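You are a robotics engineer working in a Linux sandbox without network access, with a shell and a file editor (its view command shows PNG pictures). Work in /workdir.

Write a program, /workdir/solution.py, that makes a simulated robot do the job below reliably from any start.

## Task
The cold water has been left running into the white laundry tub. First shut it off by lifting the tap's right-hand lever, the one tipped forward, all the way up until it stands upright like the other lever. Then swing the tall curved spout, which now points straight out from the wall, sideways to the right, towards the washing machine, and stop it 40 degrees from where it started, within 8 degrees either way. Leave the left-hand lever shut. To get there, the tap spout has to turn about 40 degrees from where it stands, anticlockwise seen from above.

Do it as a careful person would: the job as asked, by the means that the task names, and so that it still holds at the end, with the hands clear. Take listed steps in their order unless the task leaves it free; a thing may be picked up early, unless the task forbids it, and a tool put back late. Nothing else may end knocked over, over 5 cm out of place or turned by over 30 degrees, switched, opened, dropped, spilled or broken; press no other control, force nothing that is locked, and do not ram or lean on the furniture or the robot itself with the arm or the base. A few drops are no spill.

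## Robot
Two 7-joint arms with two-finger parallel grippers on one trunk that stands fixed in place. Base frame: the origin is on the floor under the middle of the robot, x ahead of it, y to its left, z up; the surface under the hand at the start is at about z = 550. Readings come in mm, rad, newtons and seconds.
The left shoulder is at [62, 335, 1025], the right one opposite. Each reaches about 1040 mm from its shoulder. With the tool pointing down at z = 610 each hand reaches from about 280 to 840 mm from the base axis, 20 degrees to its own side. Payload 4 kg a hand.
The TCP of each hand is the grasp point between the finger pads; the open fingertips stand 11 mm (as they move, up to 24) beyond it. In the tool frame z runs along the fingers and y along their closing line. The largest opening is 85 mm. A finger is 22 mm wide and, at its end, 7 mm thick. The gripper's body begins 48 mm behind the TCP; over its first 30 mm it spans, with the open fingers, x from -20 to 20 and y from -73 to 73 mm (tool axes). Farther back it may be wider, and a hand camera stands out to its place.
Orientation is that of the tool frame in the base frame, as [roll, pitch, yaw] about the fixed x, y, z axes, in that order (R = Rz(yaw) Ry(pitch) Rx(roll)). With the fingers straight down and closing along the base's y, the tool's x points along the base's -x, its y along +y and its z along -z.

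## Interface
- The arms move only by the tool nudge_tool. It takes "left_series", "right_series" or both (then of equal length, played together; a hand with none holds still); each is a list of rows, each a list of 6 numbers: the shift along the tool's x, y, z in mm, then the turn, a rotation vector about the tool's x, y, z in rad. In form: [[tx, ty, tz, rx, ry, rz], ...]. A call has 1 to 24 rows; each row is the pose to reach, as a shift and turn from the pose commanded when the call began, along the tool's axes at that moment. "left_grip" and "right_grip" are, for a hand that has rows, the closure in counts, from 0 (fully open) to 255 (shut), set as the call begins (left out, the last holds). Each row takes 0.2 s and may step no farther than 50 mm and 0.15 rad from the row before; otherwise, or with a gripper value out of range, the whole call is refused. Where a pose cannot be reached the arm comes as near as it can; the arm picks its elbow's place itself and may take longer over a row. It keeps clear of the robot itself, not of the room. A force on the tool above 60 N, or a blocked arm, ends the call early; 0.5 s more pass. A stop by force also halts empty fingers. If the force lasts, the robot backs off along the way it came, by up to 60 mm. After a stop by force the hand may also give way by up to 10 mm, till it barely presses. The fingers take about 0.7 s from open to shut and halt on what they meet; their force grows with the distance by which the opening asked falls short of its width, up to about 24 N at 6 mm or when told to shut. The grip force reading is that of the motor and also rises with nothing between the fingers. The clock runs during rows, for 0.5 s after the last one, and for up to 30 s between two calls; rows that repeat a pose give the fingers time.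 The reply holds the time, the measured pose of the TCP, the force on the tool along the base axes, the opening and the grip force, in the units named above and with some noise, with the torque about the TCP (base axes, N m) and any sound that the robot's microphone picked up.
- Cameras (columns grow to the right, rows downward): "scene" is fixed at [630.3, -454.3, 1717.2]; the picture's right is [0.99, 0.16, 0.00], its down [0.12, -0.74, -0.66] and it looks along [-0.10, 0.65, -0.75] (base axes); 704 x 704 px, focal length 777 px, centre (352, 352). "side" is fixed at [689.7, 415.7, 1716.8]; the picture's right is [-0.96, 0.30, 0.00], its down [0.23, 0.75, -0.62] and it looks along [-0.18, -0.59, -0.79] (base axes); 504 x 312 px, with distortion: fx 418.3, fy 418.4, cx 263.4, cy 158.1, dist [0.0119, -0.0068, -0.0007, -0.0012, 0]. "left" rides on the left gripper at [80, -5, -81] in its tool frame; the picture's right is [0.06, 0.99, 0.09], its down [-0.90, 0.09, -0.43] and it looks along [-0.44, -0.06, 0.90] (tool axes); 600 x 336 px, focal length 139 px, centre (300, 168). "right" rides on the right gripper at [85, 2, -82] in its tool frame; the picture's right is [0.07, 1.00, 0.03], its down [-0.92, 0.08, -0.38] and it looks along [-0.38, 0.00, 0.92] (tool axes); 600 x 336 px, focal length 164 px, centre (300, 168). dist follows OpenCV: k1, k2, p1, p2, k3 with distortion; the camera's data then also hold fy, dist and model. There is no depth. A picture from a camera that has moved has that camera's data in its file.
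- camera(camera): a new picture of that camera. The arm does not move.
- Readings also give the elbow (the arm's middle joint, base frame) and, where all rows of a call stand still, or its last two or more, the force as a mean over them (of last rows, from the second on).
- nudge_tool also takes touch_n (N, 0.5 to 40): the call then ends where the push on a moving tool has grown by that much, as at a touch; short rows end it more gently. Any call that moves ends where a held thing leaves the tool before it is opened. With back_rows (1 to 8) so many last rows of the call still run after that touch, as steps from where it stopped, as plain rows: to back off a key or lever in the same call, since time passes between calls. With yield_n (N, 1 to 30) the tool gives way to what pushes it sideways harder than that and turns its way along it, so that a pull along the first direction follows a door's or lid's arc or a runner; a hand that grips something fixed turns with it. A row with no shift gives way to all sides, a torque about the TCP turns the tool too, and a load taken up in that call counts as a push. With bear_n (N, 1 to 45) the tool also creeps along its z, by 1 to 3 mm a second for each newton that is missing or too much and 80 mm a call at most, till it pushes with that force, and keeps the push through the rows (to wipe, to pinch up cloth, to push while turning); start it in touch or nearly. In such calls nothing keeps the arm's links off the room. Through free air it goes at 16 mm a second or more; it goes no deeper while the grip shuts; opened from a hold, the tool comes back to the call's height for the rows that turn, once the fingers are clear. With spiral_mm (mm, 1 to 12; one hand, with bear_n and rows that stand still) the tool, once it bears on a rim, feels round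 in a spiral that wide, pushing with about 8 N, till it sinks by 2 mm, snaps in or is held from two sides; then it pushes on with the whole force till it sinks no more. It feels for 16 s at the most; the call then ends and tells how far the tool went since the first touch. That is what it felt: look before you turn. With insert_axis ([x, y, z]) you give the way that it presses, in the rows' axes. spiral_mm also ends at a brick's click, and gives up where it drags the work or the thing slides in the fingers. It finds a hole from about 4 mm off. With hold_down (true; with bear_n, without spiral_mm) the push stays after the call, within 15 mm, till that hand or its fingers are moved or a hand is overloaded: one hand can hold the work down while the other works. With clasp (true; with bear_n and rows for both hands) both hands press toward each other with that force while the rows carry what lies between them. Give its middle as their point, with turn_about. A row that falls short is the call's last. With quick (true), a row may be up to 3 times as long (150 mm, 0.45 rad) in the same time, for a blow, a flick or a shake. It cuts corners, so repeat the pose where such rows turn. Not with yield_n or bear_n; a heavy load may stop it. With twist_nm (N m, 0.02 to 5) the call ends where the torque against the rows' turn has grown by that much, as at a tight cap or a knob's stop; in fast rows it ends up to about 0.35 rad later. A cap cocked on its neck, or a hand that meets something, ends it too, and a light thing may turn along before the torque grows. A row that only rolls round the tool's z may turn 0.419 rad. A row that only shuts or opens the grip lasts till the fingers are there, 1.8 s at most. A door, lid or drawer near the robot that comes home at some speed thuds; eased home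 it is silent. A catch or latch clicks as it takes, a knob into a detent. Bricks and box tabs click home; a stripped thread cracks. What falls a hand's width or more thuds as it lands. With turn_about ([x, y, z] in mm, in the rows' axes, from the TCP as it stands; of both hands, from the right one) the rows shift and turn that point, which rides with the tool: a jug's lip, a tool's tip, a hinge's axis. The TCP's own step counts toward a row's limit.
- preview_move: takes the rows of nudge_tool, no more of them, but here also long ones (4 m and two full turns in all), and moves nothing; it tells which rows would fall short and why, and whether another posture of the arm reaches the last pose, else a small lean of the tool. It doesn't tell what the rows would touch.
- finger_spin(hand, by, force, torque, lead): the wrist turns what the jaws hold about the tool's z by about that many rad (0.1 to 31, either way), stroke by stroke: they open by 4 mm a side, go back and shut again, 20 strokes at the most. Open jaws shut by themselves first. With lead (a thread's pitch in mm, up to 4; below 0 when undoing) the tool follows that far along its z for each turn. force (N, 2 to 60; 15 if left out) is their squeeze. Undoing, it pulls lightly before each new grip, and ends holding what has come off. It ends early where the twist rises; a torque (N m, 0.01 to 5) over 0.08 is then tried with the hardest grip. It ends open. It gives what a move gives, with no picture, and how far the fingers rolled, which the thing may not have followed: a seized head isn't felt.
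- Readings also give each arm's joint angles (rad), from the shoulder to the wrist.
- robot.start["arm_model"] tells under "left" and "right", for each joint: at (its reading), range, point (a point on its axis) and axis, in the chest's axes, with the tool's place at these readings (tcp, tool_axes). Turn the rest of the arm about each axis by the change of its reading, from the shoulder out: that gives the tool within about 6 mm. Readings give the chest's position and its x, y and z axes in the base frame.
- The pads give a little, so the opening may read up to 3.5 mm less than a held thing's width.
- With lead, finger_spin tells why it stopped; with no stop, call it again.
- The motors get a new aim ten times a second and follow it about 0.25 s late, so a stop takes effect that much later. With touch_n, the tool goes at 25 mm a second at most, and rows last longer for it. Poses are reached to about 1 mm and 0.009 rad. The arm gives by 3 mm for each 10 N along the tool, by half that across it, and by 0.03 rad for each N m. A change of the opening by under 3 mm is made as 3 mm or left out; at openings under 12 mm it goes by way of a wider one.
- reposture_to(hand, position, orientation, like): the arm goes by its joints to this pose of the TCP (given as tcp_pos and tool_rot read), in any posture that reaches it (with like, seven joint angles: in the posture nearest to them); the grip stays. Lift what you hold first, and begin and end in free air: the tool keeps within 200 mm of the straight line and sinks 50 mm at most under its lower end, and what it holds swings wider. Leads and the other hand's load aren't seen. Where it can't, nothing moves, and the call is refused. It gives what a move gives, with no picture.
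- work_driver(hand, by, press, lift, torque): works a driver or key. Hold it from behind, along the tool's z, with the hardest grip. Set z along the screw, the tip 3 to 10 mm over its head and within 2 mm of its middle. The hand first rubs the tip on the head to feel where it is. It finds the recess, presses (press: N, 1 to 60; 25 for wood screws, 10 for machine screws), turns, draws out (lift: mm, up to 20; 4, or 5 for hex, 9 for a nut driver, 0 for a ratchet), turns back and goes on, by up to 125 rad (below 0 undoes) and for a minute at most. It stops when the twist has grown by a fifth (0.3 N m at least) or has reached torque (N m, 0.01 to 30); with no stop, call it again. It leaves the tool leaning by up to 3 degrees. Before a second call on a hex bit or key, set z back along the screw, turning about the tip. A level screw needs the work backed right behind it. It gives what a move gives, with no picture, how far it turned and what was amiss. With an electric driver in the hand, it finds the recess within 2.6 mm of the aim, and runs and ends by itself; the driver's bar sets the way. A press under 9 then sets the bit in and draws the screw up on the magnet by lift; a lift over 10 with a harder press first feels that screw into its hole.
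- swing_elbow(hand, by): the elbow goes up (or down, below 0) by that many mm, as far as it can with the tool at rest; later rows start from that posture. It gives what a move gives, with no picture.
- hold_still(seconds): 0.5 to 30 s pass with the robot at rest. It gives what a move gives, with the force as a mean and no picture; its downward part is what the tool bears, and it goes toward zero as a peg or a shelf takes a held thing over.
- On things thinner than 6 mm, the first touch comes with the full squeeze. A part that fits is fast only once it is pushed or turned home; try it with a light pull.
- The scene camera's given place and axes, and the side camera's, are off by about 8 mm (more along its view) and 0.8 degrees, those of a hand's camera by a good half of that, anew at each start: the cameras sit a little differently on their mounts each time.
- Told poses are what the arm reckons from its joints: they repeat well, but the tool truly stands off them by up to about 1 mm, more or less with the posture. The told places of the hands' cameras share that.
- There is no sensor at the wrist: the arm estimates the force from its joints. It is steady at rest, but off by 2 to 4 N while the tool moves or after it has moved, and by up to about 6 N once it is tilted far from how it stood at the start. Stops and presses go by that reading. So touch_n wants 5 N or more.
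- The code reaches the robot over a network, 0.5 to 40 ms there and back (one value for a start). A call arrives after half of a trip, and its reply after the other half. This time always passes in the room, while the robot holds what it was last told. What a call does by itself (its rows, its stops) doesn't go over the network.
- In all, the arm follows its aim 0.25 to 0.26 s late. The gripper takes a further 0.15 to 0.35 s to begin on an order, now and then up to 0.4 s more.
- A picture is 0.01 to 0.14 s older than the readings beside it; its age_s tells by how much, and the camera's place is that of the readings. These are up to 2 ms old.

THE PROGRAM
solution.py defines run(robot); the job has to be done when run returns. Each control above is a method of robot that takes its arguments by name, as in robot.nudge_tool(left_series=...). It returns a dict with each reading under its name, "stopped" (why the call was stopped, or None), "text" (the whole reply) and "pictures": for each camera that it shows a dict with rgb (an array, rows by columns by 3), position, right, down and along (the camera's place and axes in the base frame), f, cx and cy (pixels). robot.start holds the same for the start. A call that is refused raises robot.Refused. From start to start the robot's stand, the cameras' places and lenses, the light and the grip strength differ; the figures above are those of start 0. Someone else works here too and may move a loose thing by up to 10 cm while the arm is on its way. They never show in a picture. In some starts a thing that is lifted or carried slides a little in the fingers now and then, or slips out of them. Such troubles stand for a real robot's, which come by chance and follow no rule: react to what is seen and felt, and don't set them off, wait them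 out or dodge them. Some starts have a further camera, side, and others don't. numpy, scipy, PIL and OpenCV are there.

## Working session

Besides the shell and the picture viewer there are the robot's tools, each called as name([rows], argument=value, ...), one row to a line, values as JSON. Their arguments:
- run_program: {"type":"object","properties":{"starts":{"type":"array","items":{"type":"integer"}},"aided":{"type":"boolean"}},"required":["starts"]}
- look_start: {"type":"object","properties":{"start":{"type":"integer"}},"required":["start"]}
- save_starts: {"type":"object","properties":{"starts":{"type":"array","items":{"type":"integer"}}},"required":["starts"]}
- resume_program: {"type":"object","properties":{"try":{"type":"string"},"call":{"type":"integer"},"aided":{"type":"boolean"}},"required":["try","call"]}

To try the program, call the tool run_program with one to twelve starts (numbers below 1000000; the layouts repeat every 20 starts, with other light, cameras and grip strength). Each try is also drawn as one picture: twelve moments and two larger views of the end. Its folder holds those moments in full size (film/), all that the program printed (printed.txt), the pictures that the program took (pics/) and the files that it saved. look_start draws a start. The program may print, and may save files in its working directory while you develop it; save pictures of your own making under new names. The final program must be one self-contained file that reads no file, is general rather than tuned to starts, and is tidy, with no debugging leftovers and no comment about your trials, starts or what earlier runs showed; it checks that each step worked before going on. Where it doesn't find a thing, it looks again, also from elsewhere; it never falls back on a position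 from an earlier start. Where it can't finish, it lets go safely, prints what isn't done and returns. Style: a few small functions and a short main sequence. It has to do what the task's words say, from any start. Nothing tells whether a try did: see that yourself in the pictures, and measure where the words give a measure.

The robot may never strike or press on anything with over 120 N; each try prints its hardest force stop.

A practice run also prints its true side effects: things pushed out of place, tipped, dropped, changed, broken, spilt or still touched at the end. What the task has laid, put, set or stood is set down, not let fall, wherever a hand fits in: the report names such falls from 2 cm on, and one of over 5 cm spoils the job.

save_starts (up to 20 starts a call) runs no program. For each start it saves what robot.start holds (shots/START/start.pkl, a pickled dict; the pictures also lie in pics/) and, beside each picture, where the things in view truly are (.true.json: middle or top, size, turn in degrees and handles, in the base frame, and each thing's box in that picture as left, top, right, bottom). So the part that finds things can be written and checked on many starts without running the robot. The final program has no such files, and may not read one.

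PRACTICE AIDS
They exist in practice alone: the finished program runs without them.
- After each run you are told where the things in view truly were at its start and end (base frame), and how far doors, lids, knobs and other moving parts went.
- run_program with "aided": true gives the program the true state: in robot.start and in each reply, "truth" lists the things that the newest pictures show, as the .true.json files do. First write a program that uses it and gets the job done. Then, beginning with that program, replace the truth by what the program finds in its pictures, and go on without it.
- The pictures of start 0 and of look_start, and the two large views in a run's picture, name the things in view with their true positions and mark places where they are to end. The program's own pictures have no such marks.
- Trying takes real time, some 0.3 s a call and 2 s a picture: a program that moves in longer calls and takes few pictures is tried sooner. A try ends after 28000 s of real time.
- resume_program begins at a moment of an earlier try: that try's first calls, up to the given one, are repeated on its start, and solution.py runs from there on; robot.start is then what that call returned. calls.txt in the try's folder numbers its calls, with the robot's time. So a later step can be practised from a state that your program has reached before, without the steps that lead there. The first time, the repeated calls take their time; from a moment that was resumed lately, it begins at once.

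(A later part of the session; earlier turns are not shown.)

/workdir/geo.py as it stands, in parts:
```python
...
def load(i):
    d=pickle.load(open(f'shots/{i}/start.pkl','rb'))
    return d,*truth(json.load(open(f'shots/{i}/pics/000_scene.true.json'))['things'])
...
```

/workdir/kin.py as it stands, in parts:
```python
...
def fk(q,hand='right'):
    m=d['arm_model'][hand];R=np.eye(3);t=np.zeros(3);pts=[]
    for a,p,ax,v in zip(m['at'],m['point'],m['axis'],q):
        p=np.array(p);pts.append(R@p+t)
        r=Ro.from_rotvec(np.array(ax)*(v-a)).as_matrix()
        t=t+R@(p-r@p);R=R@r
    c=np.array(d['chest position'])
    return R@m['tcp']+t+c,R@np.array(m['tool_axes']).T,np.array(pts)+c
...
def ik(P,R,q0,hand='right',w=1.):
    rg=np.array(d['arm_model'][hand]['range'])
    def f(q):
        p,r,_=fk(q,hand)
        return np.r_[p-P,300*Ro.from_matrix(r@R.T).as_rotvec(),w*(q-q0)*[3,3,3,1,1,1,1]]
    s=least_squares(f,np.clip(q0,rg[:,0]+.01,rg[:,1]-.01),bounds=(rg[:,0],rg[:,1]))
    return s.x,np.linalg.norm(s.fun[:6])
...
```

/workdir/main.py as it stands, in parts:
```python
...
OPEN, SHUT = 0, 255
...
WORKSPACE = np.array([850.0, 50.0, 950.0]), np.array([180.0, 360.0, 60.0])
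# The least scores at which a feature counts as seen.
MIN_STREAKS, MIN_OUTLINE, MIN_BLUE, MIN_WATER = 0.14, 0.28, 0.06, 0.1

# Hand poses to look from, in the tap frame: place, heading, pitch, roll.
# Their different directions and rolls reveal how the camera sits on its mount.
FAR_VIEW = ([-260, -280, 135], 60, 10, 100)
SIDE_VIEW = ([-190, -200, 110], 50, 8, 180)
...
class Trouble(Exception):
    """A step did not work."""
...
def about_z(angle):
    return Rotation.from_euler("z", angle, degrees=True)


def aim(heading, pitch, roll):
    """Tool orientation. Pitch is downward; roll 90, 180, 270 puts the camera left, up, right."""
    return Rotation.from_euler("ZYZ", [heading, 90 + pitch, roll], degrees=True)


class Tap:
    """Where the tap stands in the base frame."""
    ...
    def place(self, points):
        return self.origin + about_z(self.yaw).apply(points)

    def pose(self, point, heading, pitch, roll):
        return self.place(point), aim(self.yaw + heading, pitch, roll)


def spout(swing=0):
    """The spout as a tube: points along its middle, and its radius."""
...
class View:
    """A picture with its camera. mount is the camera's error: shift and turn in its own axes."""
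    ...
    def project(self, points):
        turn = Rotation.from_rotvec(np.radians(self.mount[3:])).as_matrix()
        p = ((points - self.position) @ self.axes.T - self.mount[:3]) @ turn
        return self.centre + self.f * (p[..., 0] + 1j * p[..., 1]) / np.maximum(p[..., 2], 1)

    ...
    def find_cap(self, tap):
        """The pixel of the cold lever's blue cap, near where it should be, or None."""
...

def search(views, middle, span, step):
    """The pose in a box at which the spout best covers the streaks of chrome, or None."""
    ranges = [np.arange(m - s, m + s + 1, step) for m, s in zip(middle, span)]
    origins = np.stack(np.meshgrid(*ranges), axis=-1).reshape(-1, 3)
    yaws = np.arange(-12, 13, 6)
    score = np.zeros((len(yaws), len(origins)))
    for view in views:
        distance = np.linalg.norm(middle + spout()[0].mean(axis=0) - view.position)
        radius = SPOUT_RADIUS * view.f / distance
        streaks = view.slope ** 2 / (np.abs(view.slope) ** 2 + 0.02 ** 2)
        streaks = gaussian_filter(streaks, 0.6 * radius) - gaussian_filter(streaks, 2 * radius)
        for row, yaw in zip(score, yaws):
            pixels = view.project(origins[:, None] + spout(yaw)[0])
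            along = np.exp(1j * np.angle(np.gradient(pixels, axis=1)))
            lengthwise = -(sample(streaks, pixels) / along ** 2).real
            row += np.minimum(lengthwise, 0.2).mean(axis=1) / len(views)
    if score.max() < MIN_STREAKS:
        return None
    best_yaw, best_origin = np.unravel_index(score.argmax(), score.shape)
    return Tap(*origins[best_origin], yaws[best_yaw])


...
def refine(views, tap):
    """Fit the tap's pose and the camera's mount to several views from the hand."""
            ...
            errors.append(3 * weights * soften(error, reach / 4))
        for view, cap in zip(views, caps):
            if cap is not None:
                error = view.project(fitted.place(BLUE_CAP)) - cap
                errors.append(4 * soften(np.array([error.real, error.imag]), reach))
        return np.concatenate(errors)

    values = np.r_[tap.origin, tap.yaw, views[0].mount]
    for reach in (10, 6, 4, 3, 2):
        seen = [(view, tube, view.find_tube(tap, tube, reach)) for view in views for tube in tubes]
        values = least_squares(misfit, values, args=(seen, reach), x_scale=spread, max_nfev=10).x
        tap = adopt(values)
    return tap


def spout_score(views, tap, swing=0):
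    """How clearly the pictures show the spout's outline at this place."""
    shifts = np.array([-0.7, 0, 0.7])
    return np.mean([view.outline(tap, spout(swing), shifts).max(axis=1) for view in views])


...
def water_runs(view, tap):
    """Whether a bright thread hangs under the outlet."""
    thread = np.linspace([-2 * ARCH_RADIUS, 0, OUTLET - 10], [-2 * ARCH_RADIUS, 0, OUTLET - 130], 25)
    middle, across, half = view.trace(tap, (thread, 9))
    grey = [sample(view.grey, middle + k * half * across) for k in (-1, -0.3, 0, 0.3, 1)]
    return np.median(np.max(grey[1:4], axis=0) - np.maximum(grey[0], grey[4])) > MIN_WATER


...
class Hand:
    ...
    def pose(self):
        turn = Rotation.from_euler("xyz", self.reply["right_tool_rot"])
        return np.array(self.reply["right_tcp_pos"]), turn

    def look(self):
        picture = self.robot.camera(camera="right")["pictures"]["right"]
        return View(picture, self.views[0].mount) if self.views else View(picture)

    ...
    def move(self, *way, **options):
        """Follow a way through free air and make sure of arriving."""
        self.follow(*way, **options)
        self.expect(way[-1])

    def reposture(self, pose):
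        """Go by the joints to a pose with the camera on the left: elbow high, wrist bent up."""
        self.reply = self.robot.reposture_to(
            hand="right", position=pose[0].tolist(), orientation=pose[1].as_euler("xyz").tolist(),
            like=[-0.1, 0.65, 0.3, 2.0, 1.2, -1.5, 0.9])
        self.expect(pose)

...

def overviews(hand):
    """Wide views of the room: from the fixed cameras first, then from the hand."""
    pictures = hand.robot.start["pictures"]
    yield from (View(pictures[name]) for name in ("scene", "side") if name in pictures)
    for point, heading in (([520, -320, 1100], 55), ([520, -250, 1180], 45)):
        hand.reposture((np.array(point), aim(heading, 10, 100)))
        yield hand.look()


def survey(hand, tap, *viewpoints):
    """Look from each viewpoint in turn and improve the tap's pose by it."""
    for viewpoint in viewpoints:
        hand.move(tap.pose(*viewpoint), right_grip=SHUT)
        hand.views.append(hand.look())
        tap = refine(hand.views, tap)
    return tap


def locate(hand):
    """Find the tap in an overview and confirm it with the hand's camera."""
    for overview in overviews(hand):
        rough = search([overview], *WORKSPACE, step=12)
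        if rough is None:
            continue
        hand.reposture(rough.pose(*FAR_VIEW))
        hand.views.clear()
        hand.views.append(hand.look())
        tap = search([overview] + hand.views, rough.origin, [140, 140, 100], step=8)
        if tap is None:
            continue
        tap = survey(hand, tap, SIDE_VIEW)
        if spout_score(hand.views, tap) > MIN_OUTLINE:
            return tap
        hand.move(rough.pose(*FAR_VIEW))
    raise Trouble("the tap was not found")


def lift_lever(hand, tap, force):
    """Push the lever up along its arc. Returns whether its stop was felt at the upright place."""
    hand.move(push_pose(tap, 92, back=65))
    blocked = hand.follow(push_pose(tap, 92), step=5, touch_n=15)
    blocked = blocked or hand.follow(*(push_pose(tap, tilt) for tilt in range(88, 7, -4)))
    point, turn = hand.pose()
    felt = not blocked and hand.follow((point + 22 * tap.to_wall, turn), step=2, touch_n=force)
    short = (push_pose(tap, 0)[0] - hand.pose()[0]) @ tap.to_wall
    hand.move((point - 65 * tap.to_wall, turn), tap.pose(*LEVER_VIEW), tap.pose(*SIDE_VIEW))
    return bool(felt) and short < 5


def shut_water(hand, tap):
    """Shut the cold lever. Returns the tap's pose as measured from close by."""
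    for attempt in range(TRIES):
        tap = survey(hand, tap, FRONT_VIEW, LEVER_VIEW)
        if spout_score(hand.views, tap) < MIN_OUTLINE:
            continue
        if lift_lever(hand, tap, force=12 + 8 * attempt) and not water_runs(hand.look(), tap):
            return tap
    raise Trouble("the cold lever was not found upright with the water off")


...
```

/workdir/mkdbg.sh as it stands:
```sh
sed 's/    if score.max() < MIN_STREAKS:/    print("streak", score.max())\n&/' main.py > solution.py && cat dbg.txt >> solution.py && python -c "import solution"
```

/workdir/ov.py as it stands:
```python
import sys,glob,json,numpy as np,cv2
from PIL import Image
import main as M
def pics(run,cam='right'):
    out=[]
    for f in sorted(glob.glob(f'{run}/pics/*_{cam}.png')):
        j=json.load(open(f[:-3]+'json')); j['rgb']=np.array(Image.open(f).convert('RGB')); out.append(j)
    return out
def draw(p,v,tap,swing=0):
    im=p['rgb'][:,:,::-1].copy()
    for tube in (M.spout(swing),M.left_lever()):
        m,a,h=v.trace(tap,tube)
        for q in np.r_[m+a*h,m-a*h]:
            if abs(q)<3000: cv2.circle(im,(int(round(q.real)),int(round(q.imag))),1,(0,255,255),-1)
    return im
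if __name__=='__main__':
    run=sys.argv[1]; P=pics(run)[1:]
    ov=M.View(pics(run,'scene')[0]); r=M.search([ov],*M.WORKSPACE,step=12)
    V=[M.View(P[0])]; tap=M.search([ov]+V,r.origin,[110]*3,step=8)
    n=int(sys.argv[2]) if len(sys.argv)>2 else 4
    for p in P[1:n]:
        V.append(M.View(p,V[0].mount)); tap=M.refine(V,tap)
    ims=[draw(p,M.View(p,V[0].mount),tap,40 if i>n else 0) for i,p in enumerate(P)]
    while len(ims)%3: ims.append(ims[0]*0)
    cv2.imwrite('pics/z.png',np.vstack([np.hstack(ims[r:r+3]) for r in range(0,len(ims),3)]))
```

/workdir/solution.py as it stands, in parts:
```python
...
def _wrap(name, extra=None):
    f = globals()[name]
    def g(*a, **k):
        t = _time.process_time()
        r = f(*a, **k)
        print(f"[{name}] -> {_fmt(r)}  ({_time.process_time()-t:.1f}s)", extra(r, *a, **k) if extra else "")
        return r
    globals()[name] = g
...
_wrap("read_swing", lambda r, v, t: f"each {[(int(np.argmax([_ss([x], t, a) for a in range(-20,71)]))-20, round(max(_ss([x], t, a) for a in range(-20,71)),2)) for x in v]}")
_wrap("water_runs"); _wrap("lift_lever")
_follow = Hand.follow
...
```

View /workdir/pics/z.png

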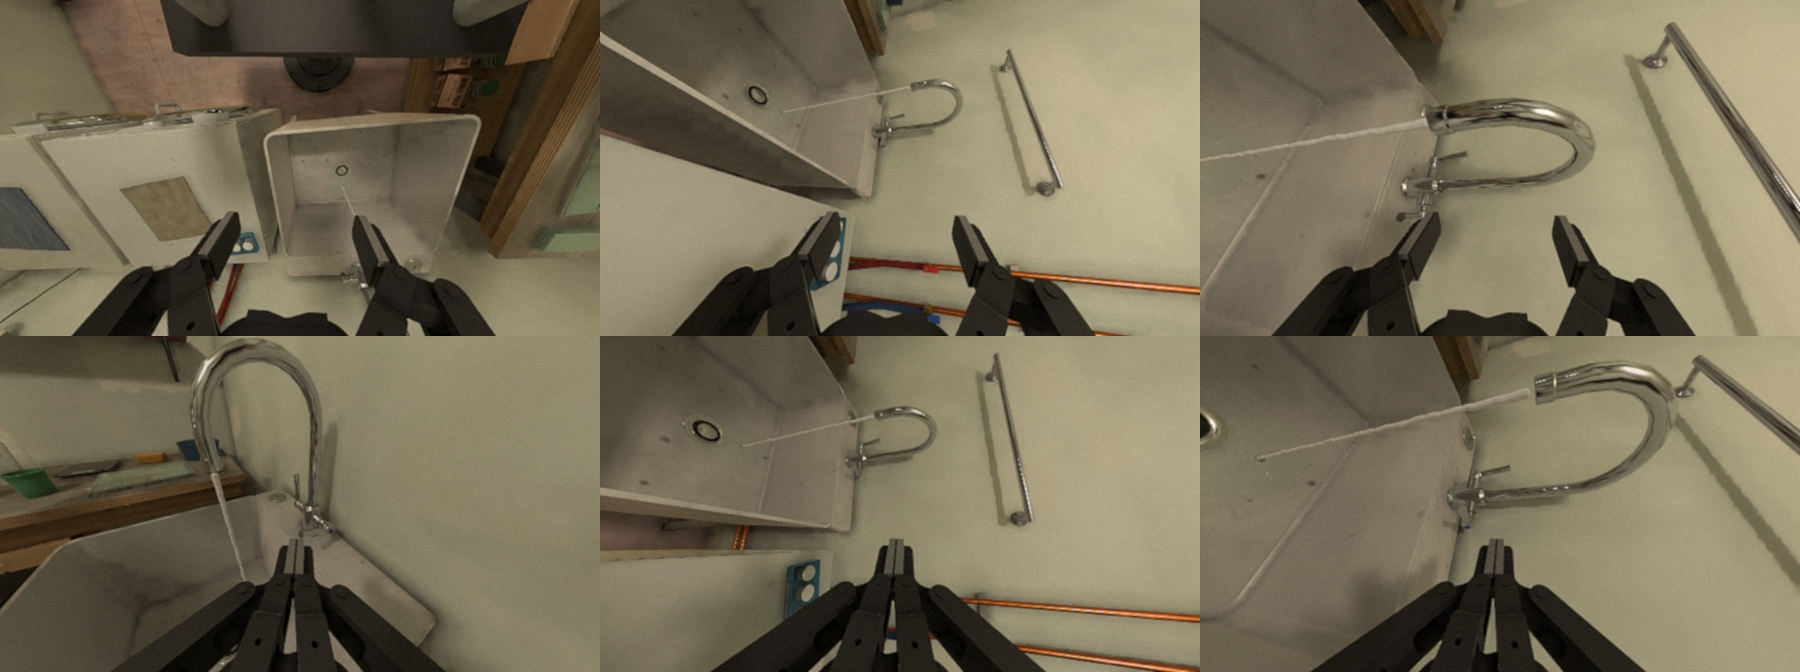

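```bash
cd /workdir && cat > t4.py <<'EOF'
import ov,glob,numpy as np,main as M,geo,sys,types
np.set_printoptions(precision=1,suppress=True)
src=open('main.py').read().replace("for reach in (10, 6, 4, 3, 2):","for reach in REACH:").replace(" > MIN_WATER","")
S=types.ModuleType('S');exec(src,S.__dict__)
S.REACH=eval(sys.argv[1])
rng=np.random.default_rng(0);bad=0;n=0
for run in sorted(glob.glob('runs/00[78]_*')):
    i=int(run.split('start')[1])%20;_,p,yaw,_=geo.load(i);yaw=np.degrees(yaw)
    P=ov.pics(run)[1:];E=[]
    for k in range(12):
        V=[S.View(x) for x in P[:2]]
        d=rng.uniform(-1,1,4)*[20,20,18,7]
        d[1]+=np.radians(d[3])*95
        t=S.refine(V,S.Tap(*(p+d[:3]),yaw+d[3]))
        E.append((np.linalg.norm(t.origin-p),S.spout_score(V,t)))
        if E[-1][0]<12: good=t,V[0].mount
    E=np.array(E);bad+=(E[:,0]>12).sum();n+=len(E)
    print(run,E[:,0],[round(s,2) for e,s in E if e>12],'water',round(S.water_runs(S.View(P[1],good[1]),good[0]),2),round(S.water_runs(S.View(P[4],good[1]),good[0]),2))
print(S.REACH,bad,n)
EOF
python t4.py "(10,6,4,3,2)" > /tmp/a & python t4.py "(18,12,8,5,3,2)" > /tmp/b; wait; cat /tmp/a /tmp/b | sed 's/np.float64//g'
python - <<'EOF'
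import ov,numpy as np,cv2
ims=[ov.pics(f'runs/013_start{s}')[k]['rgb'][:,:,::-1] for k in (6,9) for s in (0,5,11)]
cv2.imwrite('pics/z.png',np.vstack([np.hstack(ims[r:r+3]) for r in range(0,len(ims),3)]))
EOF
```

```text
runs/007_start40 [1.6 1.4 1.5 1.6 1.5 1.6 1.5 1.5 1.6 1.5 1.6 1.5] [] water 0.36 -0.01
runs/007_start41 [8.3 8.2 8.3 8.3 8.3 8.2 8.3 8.3 8.2 8.3 8.2 8.2] [] water 0.44 0.0
runs/007_start42 [ 1.7  1.7  1.7  1.6  1.7 48.4  1.6  1.6  1.6  1.7  1.6  1.6] [(0.13)] water 0.36 -0.01
runs/007_start43 [43.8 40.1 72.5  2.4 62.9  2.3 62.7 57.3 43.8 47.2 53.   2.3] [(0.25), (0.26), (0.16), (0.15), (0.15), (0.15), (0.25), (0.17), (0.18)] water 0.4 -0.01
runs/008_start44 [5.7 5.7 5.6 5.7 5.7 5.7 5.7 5.5 5.7 5.6 5.7 5.8] [] water 0.39 -0.01
runs/008_start45 [2.4 2.4 2.4 2.4 2.4 2.4 2.5 2.5 2.5 2.4 2.5 2.4] [] water 0.36 -0.01
runs/008_start48 [8.7 8.7 8.4 8.5 8.5 8.6 8.6 8.5 8.7 8.7 8.7 8.7] [] water 0.38 -0.01
runs/008_start51 [2.4 2.4 2.3 2.4 2.3 2.3 2.4 2.3 2.3 2.3 2.3 2.2] [] water 0.29 -0.01
runs/008_start52 [2.4 2.4 2.4 2.4 2.5 2.3 2.5 2.4 2.4 2.5 2.4 2.4] [] water 0.39 -0.01
runs/008_start56 [3.8 3.8 3.7 3.8 3.7 3.8 3.7 3.4 3.8 3.8 3.8 3.8] [] water 0.42 0.0
(10, 6, 4, 3, 2) 10 120
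runs/007_start40 [1.6 1.5 1.6 1.6 1.5 1.6 1.5 1.6 1.6 1.6 1.6 1.5] [] water 0.36 -0.01
runs/007_start41 [8.3 8.3 8.3 8.1 8.3 8.3 8.4 8.4 8.3 8.4 8.3 8.4] [] water 0.45 0.0
runs/007_start42 [1.7 1.7 1.7 1.6 1.6 1.7 1.6 1.7 1.7 1.7 1.7 1.7] [] water 0.36 -0.01
runs/007_start43 [ 2.4  2.3 43.8  2.3 43.8  2.3  2.3 56.1 43.8  2.4  2.3  2.3] [(0.25), (0.25), (0.16), (0.25)] water 0.4 -0.01
runs/008_start44 [5.7 5.7 5.6 5.7 5.7 5.7 5.7 5.6 5.7 5.6 5.7 5.7] [] water 0.4 -0.01
runs/008_start45 [2.5 2.4 2.4 2.4 2.4 2.4 2.4 2.4 2.4 2.4 2.4 2.4] [] water 0.36 -0.01
runs/008_start48 [8.7 8.6 8.6 8.6 8.5 8.7 8.7 8.6 8.7 8.7 8.7 8.6] [] water 0.37 -0.01
runs/008_start51 [2.4 2.4 2.4 2.4 2.3 2.4 2.3 2.2 2.4 2.5 2.3 2.3] [] water 0.29 -0.01
runs/008_start52 [2.4 2.4 2.4 2.5 2.4 2.3 2.4 2.4 2.4 2.5 2.4 2.4] [] water 0.39 -0.01
runs/008_start56 [3.8 3.8 3.7 3.8 3.8 3.7 3.8 3.8 3.8 3.8 3.8 3.8] [] water 0.42 0.0
(18, 12, 8, 5, 3, 2) 4 120
```

View /workdir/pics/z.png

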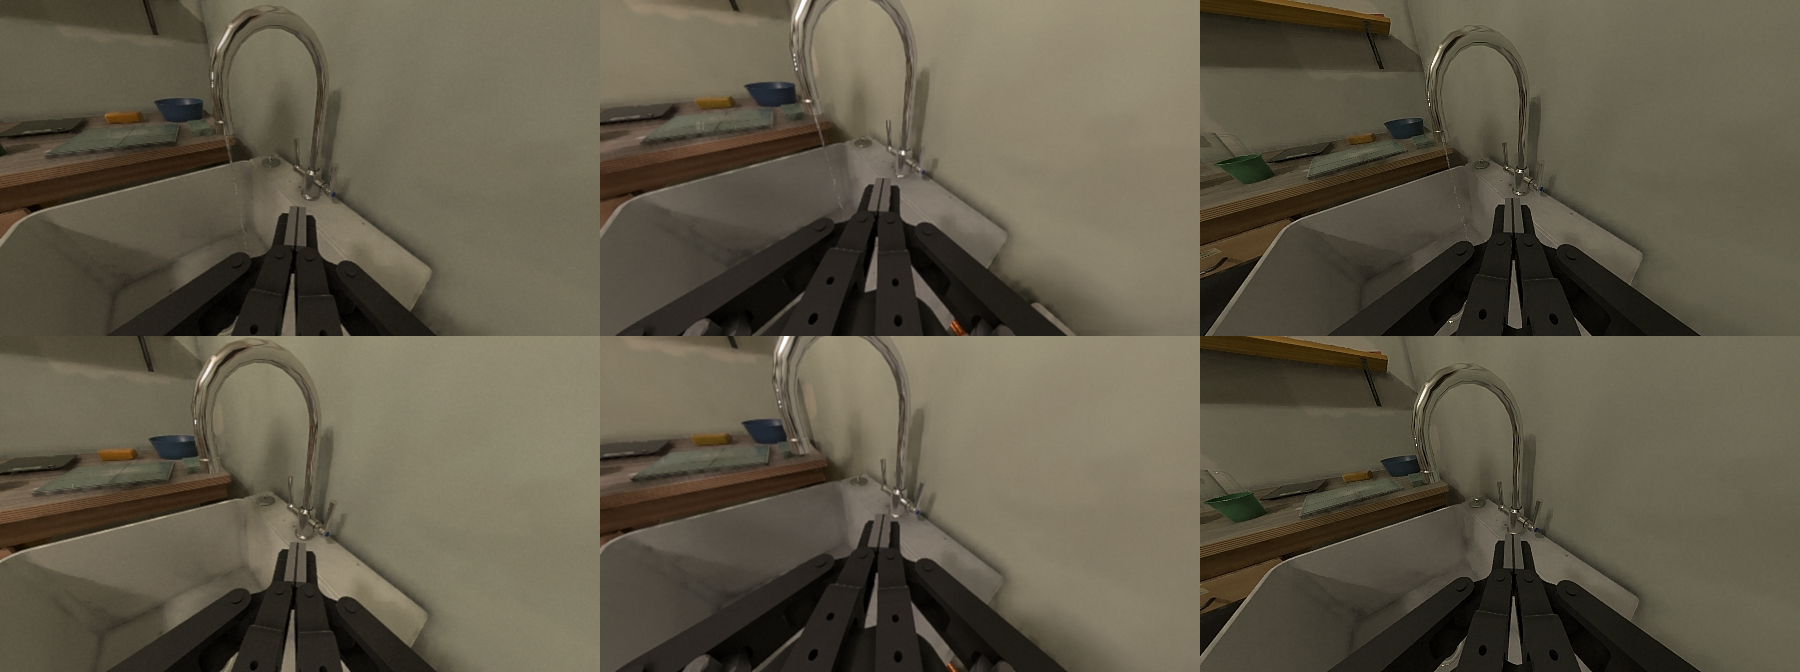

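```bash
cd /workdir && cat > t5.py <<'EOF'
import ov,glob,numpy as np,main as M,geo,sys,types,cv2
np.set_printoptions(precision=1,suppress=True)
src=open('main.py').read().replace(" > MIN_WATER","")
S=types.ModuleType('S');exec(src,S.__dict__)
for s in (0,5,11):
    _,p,yaw,_=geo.load(s);P=ov.pics(f'runs/013_start{s}');V=[S.View(x) for x in P[2:6]]
    t=S.refine(V,S.Tap(*p,np.degrees(yaw)))
    print([round(S.water_runs(S.View(P[k],V[0].mount),t),3) for k in (3,6,9)])
_,p,yaw,_=geo.load(3);yaw=np.degrees(yaw);P=ov.pics('runs/007_start43')[1:];rng=np.random.default_rng(1);ims=[]
for k in range(10):
    V=[S.View(x) for x in P[:2]];d=rng.uniform(-1,1,4)*[20,20,18,7];d[1]+=np.radians(d[3])*95
    t0=S.Tap(*(p+d[:3]),yaw+d[3]);c=[v.find_cap(t0) for v in V]
    t=S.refine(V,t0);print(d,t.origin-p,round(t.yaw-yaw,1),V[0].mount,[None if x is None else np.round(x) for x in c])
    if np.linalg.norm(t.origin-p)>12: ims.append(np.vstack([ov.draw(a,v,t) for a,v in zip(P,V)]))
cv2.imwrite('pics/z.png',np.hstack(ims[:3]))
EOF
python t5.py
```

```text
[np.float64(0.254), np.float64(0.06), np.float64(-0.01)]
[np.float64(0.408), np.float64(0.048), np.float64(-0.003)]
[np.float64(0.326), np.float64(0.084), np.float64(-0.009)]
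[  0.5  28.4 -12.8   6.3] [-23.4  25.5 -27. ] 12.8 [-21.2   0.1   6.6  -0.6  -0.7  -2.2] [np.complex128(286+172j), np.complex128(317+178j)]
[-7.5 -5.2 11.8 -1.3] [ -0.5  51.5 -34.7] 10.5 [-15.6  -8.8  -9.2   0.5  -1.2  -0.5] [np.complex128(286+172j), np.complex128(317+178j)]
[  2.  -18.    9.1   0.5] [-0.3  0.1 -2.3] 0.4 [ 3.4 -4.  -7.3  0.1 -0.4  0.2] [None, np.complex128(317+178j)]
[-6.8 10.5 -7.1 -0.7] [ -0.1  52.1 -34.9] 10.5 [-15.4  -9.   -9.5   0.5  -1.2  -0.5] [np.complex128(286+172j), np.complex128(317+178j)]
[-14.6  -9.4 -10.7  -3.3] [ -2.4  46.  -32.4] 10.0 [-15.   -7.9  -8.    0.3  -1.1  -0.7] [np.complex128(286+173j), np.complex128(317+178j)]
[10.   2.4 -0.5  6.7] [-59.3 -13.3 -33.3] 75.3 [-16.6  -6.2  -4.4   0.3  -1.2  -0.4] [np.complex128(286+172j), np.complex128(317+178j)]
[18.5  3.8  1.5 -3.1] [ -0.3  52.  -34.9] 10.5 [-15.4  -9.   -9.4   0.5  -1.2  -0.5] [np.complex128(286+172j), np.complex128(317+178j)]
[-13.6   9.9   0.6  -5.4] [  0.6  61.8 -40.8] 26.4 [-15.2 -15.9 -20.3   1.   -1.   -1.2] [np.complex128(286+172j), np.complex128(317+178j)]
[ 4.9 20.8  4.1  5.8] [  0.1  52.7 -35.2] 10.5 [-15.8  -9.   -9.3   0.6  -1.2  -0.5] [np.complex128(286+172j), np.complex128(317+178j)]
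[-18.4  -9.   -1.5  -6.1] [  0.8  61.8 -40.7] 26.4 [-15.2 -15.9 -20.4   1.   -0.9  -1.2] [np.complex128(286+172j), np.complex128(317+178j)]
```

View /workdir/pics/z.png

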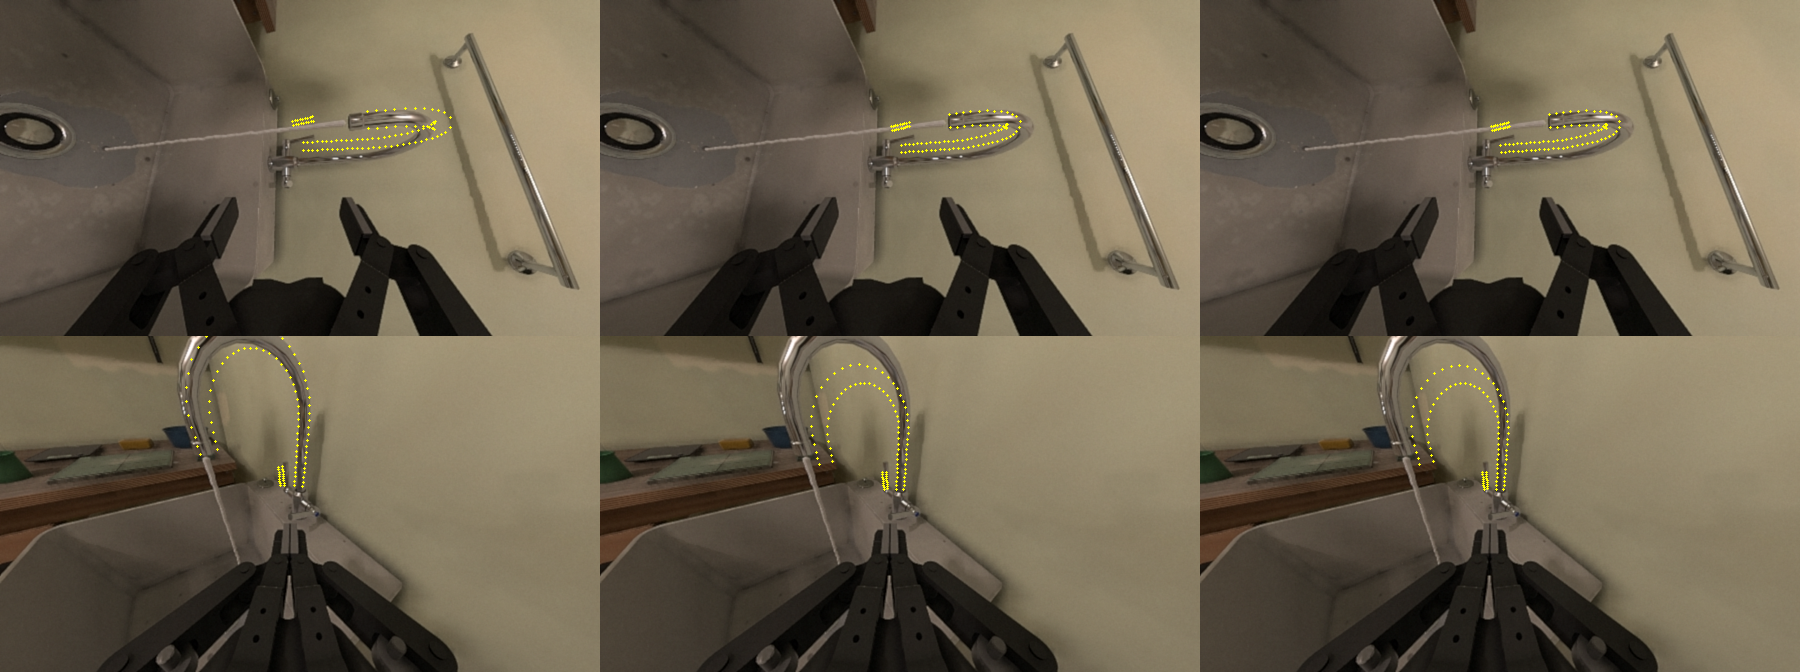

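```bash
cd /workdir && cat > t6.py <<'EOF'
import ov,glob,numpy as np,main as S,geo
from scipy.ndimage import gaussian_filter as G
np.set_printoptions(precision=2,suppress=True,linewidth=220)
for run in sorted(glob.glob('runs/00[78]_*'))+[f'runs/013_start{s}' for s in (0,5,11)]:
    i=int(run.split('start')[1])%20;_,p,yaw,_=geo.load(i);yaw=np.degrees(yaw)
    P=ov.pics(run)[1+('013' in run):][:4];V=[S.View(x) for x in P];t=S.refine(V,S.Tap(*p,yaw));out=[]
    for v in V:
        cap=t.place(S.BLUE_CAP);mm=v.f/np.linalg.norm(cap-v.position);r,c=np.indices(v.blue.shape);d=np.abs(c+1j*r-v.project(cap))/mm
        sp=G(v.blue,2.5*mm)-G(v.blue,10*mm)
        f=v.find_cap(t)
        out.append(np.array([sp[d<7].max(),sp[(d>14)&(d<65)].max(),-1 if f is None else abs(f-v.project(cap))]))
    print(run[-7:],*out)
EOF
python t6.py
```

```text
start40 [0.22 0.06 0.46] [0.26 0.03 0.22] [0.23 0.04 0.24] [0.55 0.1  0.18]
start41 [0.16 0.06 0.49] [0.27 0.02 0.23] [0.14 0.03 0.33] [0.44 0.06 0.05]
start42 [0.13 0.04 0.47] [0.25 0.03 0.37] [0.23 0.02 0.22] [0.41 0.03 0.21]
start43 [ 0.02  0.07 13.62] [0.24 0.06 0.43] [0.2  0.02 0.28] [0.42 0.04 0.21]
start44 [0.13 0.06 0.04] [0.23 0.02 0.18] [0.15 0.02 0.24] [0.48 0.03 0.1 ]
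start45 [0.26 0.06 0.13] [0.25 0.04 0.24] [0.24 0.04 0.12] [0.48 0.03 0.12]
start48 [0.11 0.02 0.32] [0.28 0.02 0.43] [0.27 0.04 0.44] [0.49 0.02 0.17]
start51 [0.18 0.07 0.1 ] [0.25 0.02 0.19] [0.25 0.03 0.16] [0.42 0.03 0.17]
start52 [0.15 0.05 0.23] [0.24 0.05 0.21] [0.21 0.02 0.15] [0.38 0.04 0.14]
start56 [0.18 0.04 0.14] [0.26 0.03 0.34] [0.24 0.03 0.1 ] [0.51 0.05 0.07]
_start0 [0.14 0.03 0.4 ] [0.29 0.05 0.47] [0.23 0.03 0.35] [0.51 0.03 0.26]
_start5 [0.14 0.02 0.44] [0.28 0.02 0.34] [0.27 0.02 0.42] [0.49 0.02 0.16]
start11 [0.2  0.09 0.17] [0.3  0.04 0.3 ] [0.25 0.03 0.25] [0.48 0.03 0.15]
```

```bash
cd /workdir && python - <<'EOF'
s=open('main.py').read()
a=s.index("def overviews(hand):"); b=s.index("def lift_lever")
s=s[:a]+'''def overviews(hand):
    """Wide views of the room: from each fixed camera first, then a pair from the hand."""
    pictures = hand.robot.start["pictures"]
    yield from ([View(pictures[name])] for name in ("scene", "side") if name in pictures)
    pair = []
    for point, heading in (([530, -130, 1200], 35), ([520, -330, 1100], 55)):
        hand.reposture((np.array(point), aim(heading, 10, 100)))
        pair.append(hand.look())
    yield pair


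def survey(hand, tap, *viewpoints):
    """Look from each viewpoint and improve the tap's pose by what is seen."""
    for viewpoint in viewpoints:
        hand.move(tap.pose(*viewpoint), right_grip=SHUT)
        hand.views.append(hand.look())
    return refine(hand.views, tap)


def locate(hand):
    """Find the tap in an overview and confirm it with the hand's camera."""
    for overview in overviews(hand):
        rough = search(overview, *WORKSPACE, step=12)
        if rough is None:
            continue
        hand.reposture(rough.pose(*FAR_VIEW))
        rough = search(overview + [hand.look()], rough.origin, [140, 140, 100], step=8)
        if rough is None:
            continue
        tap = survey(hand, rough, FAR_VIEW, SIDE_VIEW)
        if spout_score(hand.views, tap) > MIN_OUTLINE:
            return tap
        hand.views.clear()
        hand.move(rough.pose(*FAR_VIEW))
    raise Trouble("the tap was not found")


'''+s[b:]
s=s.replace("0.14, 0.28, 0.06, 0.1\n","0.13, 0.33, 0.12, 0.035\n")
s=s.replace("for reach in (10, 6, 4, 3, 2):","for reach in (18, 12, 8, 5, 3, 2):")
s=s.replace("if spout_score(hand.views, tap) < MIN_OUTLINE:","if spout_score(hand.views[-1:], tap) < MIN_OUTLINE:")
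open('main.py','w').write(s)
EOF
cat > r1.py <<'EOF'
import geo,pickle,sys,main as M,numpy as np
ids=(list(range(40))+list(range(1000,1080)))[int(sys.argv[1])::2];out={}
for i in ids:
    d,p,yaw,_=geo.load(i);t=M.search([M.View(d['pictures']['scene'])],*M.WORKSPACE,12)
    out[i]=(np.r_[t.origin,t.yaw],np.r_[p,np.degrees(yaw)],np.array(d['right_joint angles']))
pickle.dump(out,open(f'/tmp/rough{sys.argv[1]}.pkl','wb'))
EOF
python r1.py 0 & python r1.py 1; wait
cat > r2.py <<'EOF'
from kin import *
import main as M
np.set_printoptions(precision=2,suppress=True,linewidth=200)
D={**pickle.load(open('/tmp/rough0.pkl','rb')),**pickle.load(open('/tmp/rough1.pkl','rb'))}
print(np.array(d['arm_model']['right']['range']).T)
E=np.array([r-t for r,t,q in D.values()]);print(E.min(0),E.max(0))
body=np.array([[0,45,12],[0,-45,12],[0,73,-60],[0,-73,-60],[100,45,-80],[100,-45,-80],[-45,0,-150],[-45,0,-280]])
opts={'now':lambda r:r.pose(*M.FAR_VIEW),'noyaw':lambda r:M.Tap(*r.origin,0).pose(*M.FAR_VIEW),
 'mid':lambda r:(r.place([-95,0,0])+[-190,-280,150],M.aim(60,10,100))}
for name,f in opts.items():
    R=[]
    for i,(r,t,q0) in D.items():
        T=M.Tap(*t);P,rot=f(M.Tap(*r));q,e=ik(P,rot.as_matrix(),np.array([-0.1,0.65,0.3,2.0,1.2,-1.5,0.9]))
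        pts=np.vstack([(lambda p,R_,_:p+body@R_.T)(*fk(q0+(q-q0)*s)) for s in np.linspace(0,1,25)])
        L=M.about_z(-T.yaw).apply(pts-T.origin)
        ds=np.linalg.norm(L[:,None]-M.spout()[0],axis=2).min()
        R.append(np.r_[q,e,ds,L[:,0].max(),L[:,2].min(),np.linalg.norm(L-[-23,-490,138],axis=1).min()])
    R=np.array(R);print(name,'q,e,spout,xmax,zmin,valve\n',R.min(0),'\n',R.max(0), np.array(list(D))[[R[:,3].argmax(),R[:,8].argmin(),R[:,9].argmax(),R[:,10].argmin(),R[:,11].argmin()]])
EOF
python r2.py
```

```text
[[-3.05 -2.2  -3.05  0.03 -3.05 -2.04 -3.05]
 [ 3.05  2.2   3.05  2.53  3.05  2.04  3.05]]
[-22.   -57.   -70.   -15.63] [89.  79.  -1.  12.9]
now q,e,spout,xmax,zmin,valve
 [  -0.38    0.44    0.08    1.09    0.75   -1.85    0.34    0.    136.86 -165.08   -0.54   34.18] 
 [  0.23   1.02   0.49   2.45   1.64  -1.16   1.21   0.02 294.39  68.92  72.26 327.23] [1022 1059 1047 1000   26]
noyaw q,e,spout,xmax,zmin,valve
 [  -0.42    0.46    0.17    1.62    1.19   -1.83    0.63    0.    163.72 -114.99    4.62   39.55] 
 [  0.1    0.83   0.48   2.18   1.67  -1.23   0.95   0.01 294.39  31.09  73.62 219.21] [   6 1065   25 1003   20]
mid q,e,spout,xmax,zmin,valve
 [  -0.41    0.39    0.16    1.7     1.18   -1.84    0.64    0.    165.79 -131.97   19.62   38.34] 
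 [  0.12   0.77   0.49   2.24   1.7   -1.22   0.96   0.01 301.18  15.39  88.62 233.48] [   6   32   25 1003   26]
```

```bash
cd /workdir && cat > r3.py <<'EOF'
from kin import *
import main as M
np.set_printoptions(precision=2,suppress=True,linewidth=200)
D={**pickle.load(open('/tmp/rough0.pkl','rb')),**pickle.load(open('/tmp/rough1.pkl','rb'))}
Q=np.array([q for r,t,q in D.values()]);S=np.array([fk(q)[0] for q in Q]);print(Q.min(0),Q.max(0),S.min(0),S.max(0))
Lp=np.array([load(i)[0]['left_tcp_pos'] for i in D]);print(Lp.min(0),Lp.max(0))
print([(i,np.round(fk(D[i][2])[0])) for i in range(20)])
body=np.array([[0,45,12],[0,-45,12],[0,73,-60],[0,-73,-60],[100,45,-80],[100,-45,-80],[-45,0,-150],[-45,0,-280]])
for P,h,pi in (([520,-320,1100],55,10),([480,-330,1200],55,10),([470,-300,1200],55,10),([450,-300,1200],60,10),([450,-280,1250],60,15),([500,-150,1250],45,15),([520,-380,1100],70,5)):
    R=[];P=np.array(P,float)
    q,e=ik(P,M.aim(h,pi,100).as_matrix(),np.array([-0.1,0.65,0.3,2.0,1.2,-1.5,0.9]))
    for i,(r,t,q0) in D.items():
        T=M.Tap(*t);F=[fk(q0+(q-q0)*s) for s in np.linspace(0,1,25)]
        pts=np.vstack([p+body@R_.T for p,R_,_ in F]);tc=np.array([f[0] for f in F])
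        dev=np.linalg.norm(tc[:,None]-np.linspace(tc[0],tc[-1],30),axis=2).min(1).max()
        L=M.about_z(-T.yaw).apply(pts-T.origin)
        ds=np.linalg.norm(L[:,None]-M.spout()[0],axis=2).min()
        R.append(np.r_[dev,ds,L[:,0].max(),L[:,2].min(),np.linalg.norm(L-[-23,-490,138],axis=1).min()])
    R=np.array(R);print(P,h,q,round(e,1),'dev,spout,xmax,zmin,valve\n',R.min(0),'\n',R.max(0))
EOF
python r3.py; grep -n -B2 -A3 reposture collect.py; head -1 runs/00[78]*/calls.txt | grep -v '^$' | paste - -
```

```text
[ 0.39 -0.4  -0.25  0.98 -0.    1.76  2.44] [2.13 0.24 1.36 1.41 0.41 1.95 2.75] [ 315.4  -279.58 1193.61] [ 377.36  -64.88 1243.11]
[ 313.4   46.3 1193.3] [ 456.2  208.3 1250.1]
[(0, array([ 349., -142., 1203.])), (1, array([ 358., -112., 1199.])), (2, array([ 343., -154., 1237.])), (3, array([ 349., -141., 1213.])), (4, array([ 343., -154., 1203.])), (5, array([ 330., -181., 1203.])), (6, array([ 346., -148., 1198.])), (7, array([ 347., -145., 1201.])), (8, array([ 359., -114., 1209.])), (9, array([ 341., -160., 1204.])), (10, array([ 348., -145., 1212.])), (11, array([ 367.,  -85., 1194.])), (12, array([ 360., -109., 1233.])), (13, array([ 352., -133., 1210.])), (14, array([ 362., -101., 1243.])), (15, array([ 360., -109., 1204.])), (16, array([ 367.,  -84., 1200.])), (17, array([ 336., -168., 1196.])), (18, array([ 349., -143., 1206.])), (19, array([ 345., -149., 1214.]))]
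[ 520. -320. 1100.] 55 [-0.34  0.47  0.49  2.06  1.68 -1.71  0.78] 0.0 dev,spout,xmax,zmin,valve
 [ 260.22  201.18 -153.88   74.08   29.2 ] 
 [306.67 345.68  15.73  94.16 209.8 ]
[ 480. -330. 1200.] 55 [-0.36  0.24  0.54  1.98  1.77 -1.75  0.49] 0.0 dev,spout,xmax,zmin,valve
 [ 281.04  215.25 -180.7   179.61  147.55] 
 [329.38 356.22 -11.94 198.61 263.66]
[ 470. -300. 1200.] 55 [-0.32  0.17  0.51  2.05  1.77 -1.68  0.49] 0.0 dev,spout,xmax,zmin,valve
 [ 281.79  218.64 -193.82  179.61  156.46] 
 [326.59 358.67 -26.62 198.61 280.53]
[ 450. -300. 1200.] 60 [-0.34  0.2   0.52  2.02  1.83 -1.78  0.52] 0.0 dev,spout,xmax,zmin,valve
 [ 306.42  216.49 -186.42  179.04  156.86] 
 [353.89 357.37 -19.43 198.29 280.99]
[ 450. -280. 1250.] 60 [-0.28  0.05  0.47  1.89  1.87 -1.68  0.25] 0.0 dev,spout,xmax,zmin,valve
 [ 305.95  218.9  -203.34  234.72  220.24] 
 [350.15 361.82 -42.67 252.08 316.3 ]
[ 500. -150. 1250.] 45 [-0.   -0.16  0.12  2.08  1.63 -0.86  0.08] 0.0 dev,spout,xmax,zmin,valve
 [ 208.71  176.32 -255.72  231.86  242.88] 
 [ 265.15  346.69 -108.74  252.07  333.66]
[ 520. -380. 1100.] 70 [-0.48  0.72  0.46  1.67  1.79 -2.04  0.75] 0.0 dev,spout,xmax,zmin,valve
 [325.07 176.52 -87.9   67.76  20.65] 
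 [395.43 332.11  78.9   88.56 186.28]
22-    def go(s,P,h,p,r,like=None):
23-        like=like or [.3,.7,0,2.1,0,-1,np.radians(180-r)]
24:        s.now=s.robot.reposture_to(hand='right',position=list(P),orientation=list(aim(h,p,r).as_euler('xyz')),like=like)
25-        print(s.now['t'],'GO',s.now['stopped'],np.round(s.pose()[0]-P,1),round((s.pose()[1].inv()*aim(h,p,r)).magnitude(),3),s.now['right_joint angles'],s.now['right_elbow'],s.now['right_force'])
26-def run(robot):
27-    import sys;sys.stdout=open('log.txt','w',buffering=1)
==> runs/007_start40/calls.txt <==	1 12.5 s reposture_to
==> runs/007_start41/calls.txt <==	1 11.6 s reposture_to
==> runs/007_start42/calls.txt <==	1 10.9 s reposture_to
==> runs/007_start43/calls.txt <==	1 11.3 s reposture_to
==> runs/008_start44/calls.txt <==	1 12.0 s reposture_to
==> runs/008_start45/calls.txt <==	1 13.0 s reposture_to
==> runs/008_start48/calls.txt <==	1 10.8 s reposture_to
==> runs/008_start51/calls.txt <==	1 11.7 s reposture_to
==> runs/008_start52/calls.txt <==	1 11.8 s reposture_to
==> runs/008_start56/calls.txt <==	1 10.7 s reposture_to
```

```bash
cd /workdir && python - <<'EOF'
s=open('main.py').read()
a=s.index("def overviews(hand):"); b=s.index("def lift_lever")
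s=s[:a]+'''def survey(hand, tap, *viewpoints):
    """Look from each viewpoint and improve the tap's pose by what is seen."""
    for viewpoint in viewpoints:
        hand.move(tap.pose(*viewpoint), right_grip=SHUT)
        hand.views.append(hand.look())
    return refine(hand.views, tap)


def locate(hand):
    """Find the tap in a pair of wide views, then confirm it from nearer by."""
    lookouts = [(np.array(point), aim(*angles)) for point, *angles in LOOKOUTS]
    wide = [View(hand.robot.start["pictures"]["scene"])]
    hand.reposture(lookouts[0])
    for lookout in lookouts:
        hand.move(lookout, right_grip=SHUT)
        wide.append(hand.look())
        rough = search(wide[-2:])
        if rough is None:
            continue
        tap = survey(hand, rough, FAR_VIEW, SIDE_VIEW)
        if spout_score(hand.views, tap) > MIN_OUTLINE:
            return tap
        hand.views.clear()
        hand.move(rough.pose(*FAR_VIEW))
    raise Trouble("the tap was not found")


'''+s[b:]
s=s.replace('''def search(views, middle, span, step):
    """The pose in a box at which the spout best covers the streaks of chrome, or None."""
    ranges = [np.arange(m - s, m + s + 1, step) for m, s in zip(middle, span)]
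''','''def search(views):
    """The pose in the workspace at which the spout best covers streaks of chrome, or None."""
    middle, span = WORKSPACE
    ranges = [np.arange(m - s, m + s + 1, 10) for m, s in zip(middle, span)]
''')
s=s.replace('''# Hand poses to look from, in the tap frame: place, heading, pitch, roll.
# Their different directions and rolls reveal how the camera sits on its mount.
''','''# Hand poses near the robot to look round from, in the base frame: place, heading, pitch, roll.
LOOKOUTS = [([470, -300, 1200], 55, 10, 100),
            ([520, -140, 1250], 40, 15, 100),
            ([530, -340, 1080], 55, 5, 100)]

# Hand poses to look at the tap from, in the tap frame.
# Their different directions and rolls reveal how the camera sits on its mount.
''')
s=s.replace("FAR_VIEW = ([-260, -280, 135], 60, 10, 100)","FAR_VIEW = ([-220, -260, 120], 60, 10, 100)")
open('main.py','w').write(s)
d=open('dbg.txt').read()
d=d.replace('_wrap("water_runs"); ','')
open('dbg.txt','w').write(d)
open('mkdbg.sh','w').write(r'''sed -e 's/    if score.max() < MIN_STREAKS:/    print("streak", score.max())\n&/' -e 's/    return \(np.median.*\) > MIN_WATER/    print("water", \1)\n&/' main.py > solution.py && cat dbg.txt >> solution.py && python -c "import solution"
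''')
EOF
sh mkdbg.sh; grep -n 'print' solution.py
```

```text
196:    print("streak", score.max())
258:    print("water", np.median(np.max(grey[1:4], axis=0) - np.maximum(grey[0], grey[4])))
328:            print(f"Could not draw back: {refusal}")
422:        print(f"Done: the water is off and the spout has turned by {swing} degrees.")
425:        print(f"Not done: {undone}, because {trouble}.")
439:        print(f"[{name}] -> {_fmt(r)}  ({_time.process_time()-t:.1f}s)", extra(r, *a, **k) if extra else "")
451:    print(f"  follow t={self.reply['t']:.1f} {k} stop={r} err={np.round(p-way[-1][0],1)} F={self.reply['right_force']} w={self.reply['right_width']} q={self.reply['right_joint angles']} el={self.reply['right_elbow']}")
457:    print(" " * 2200)
```

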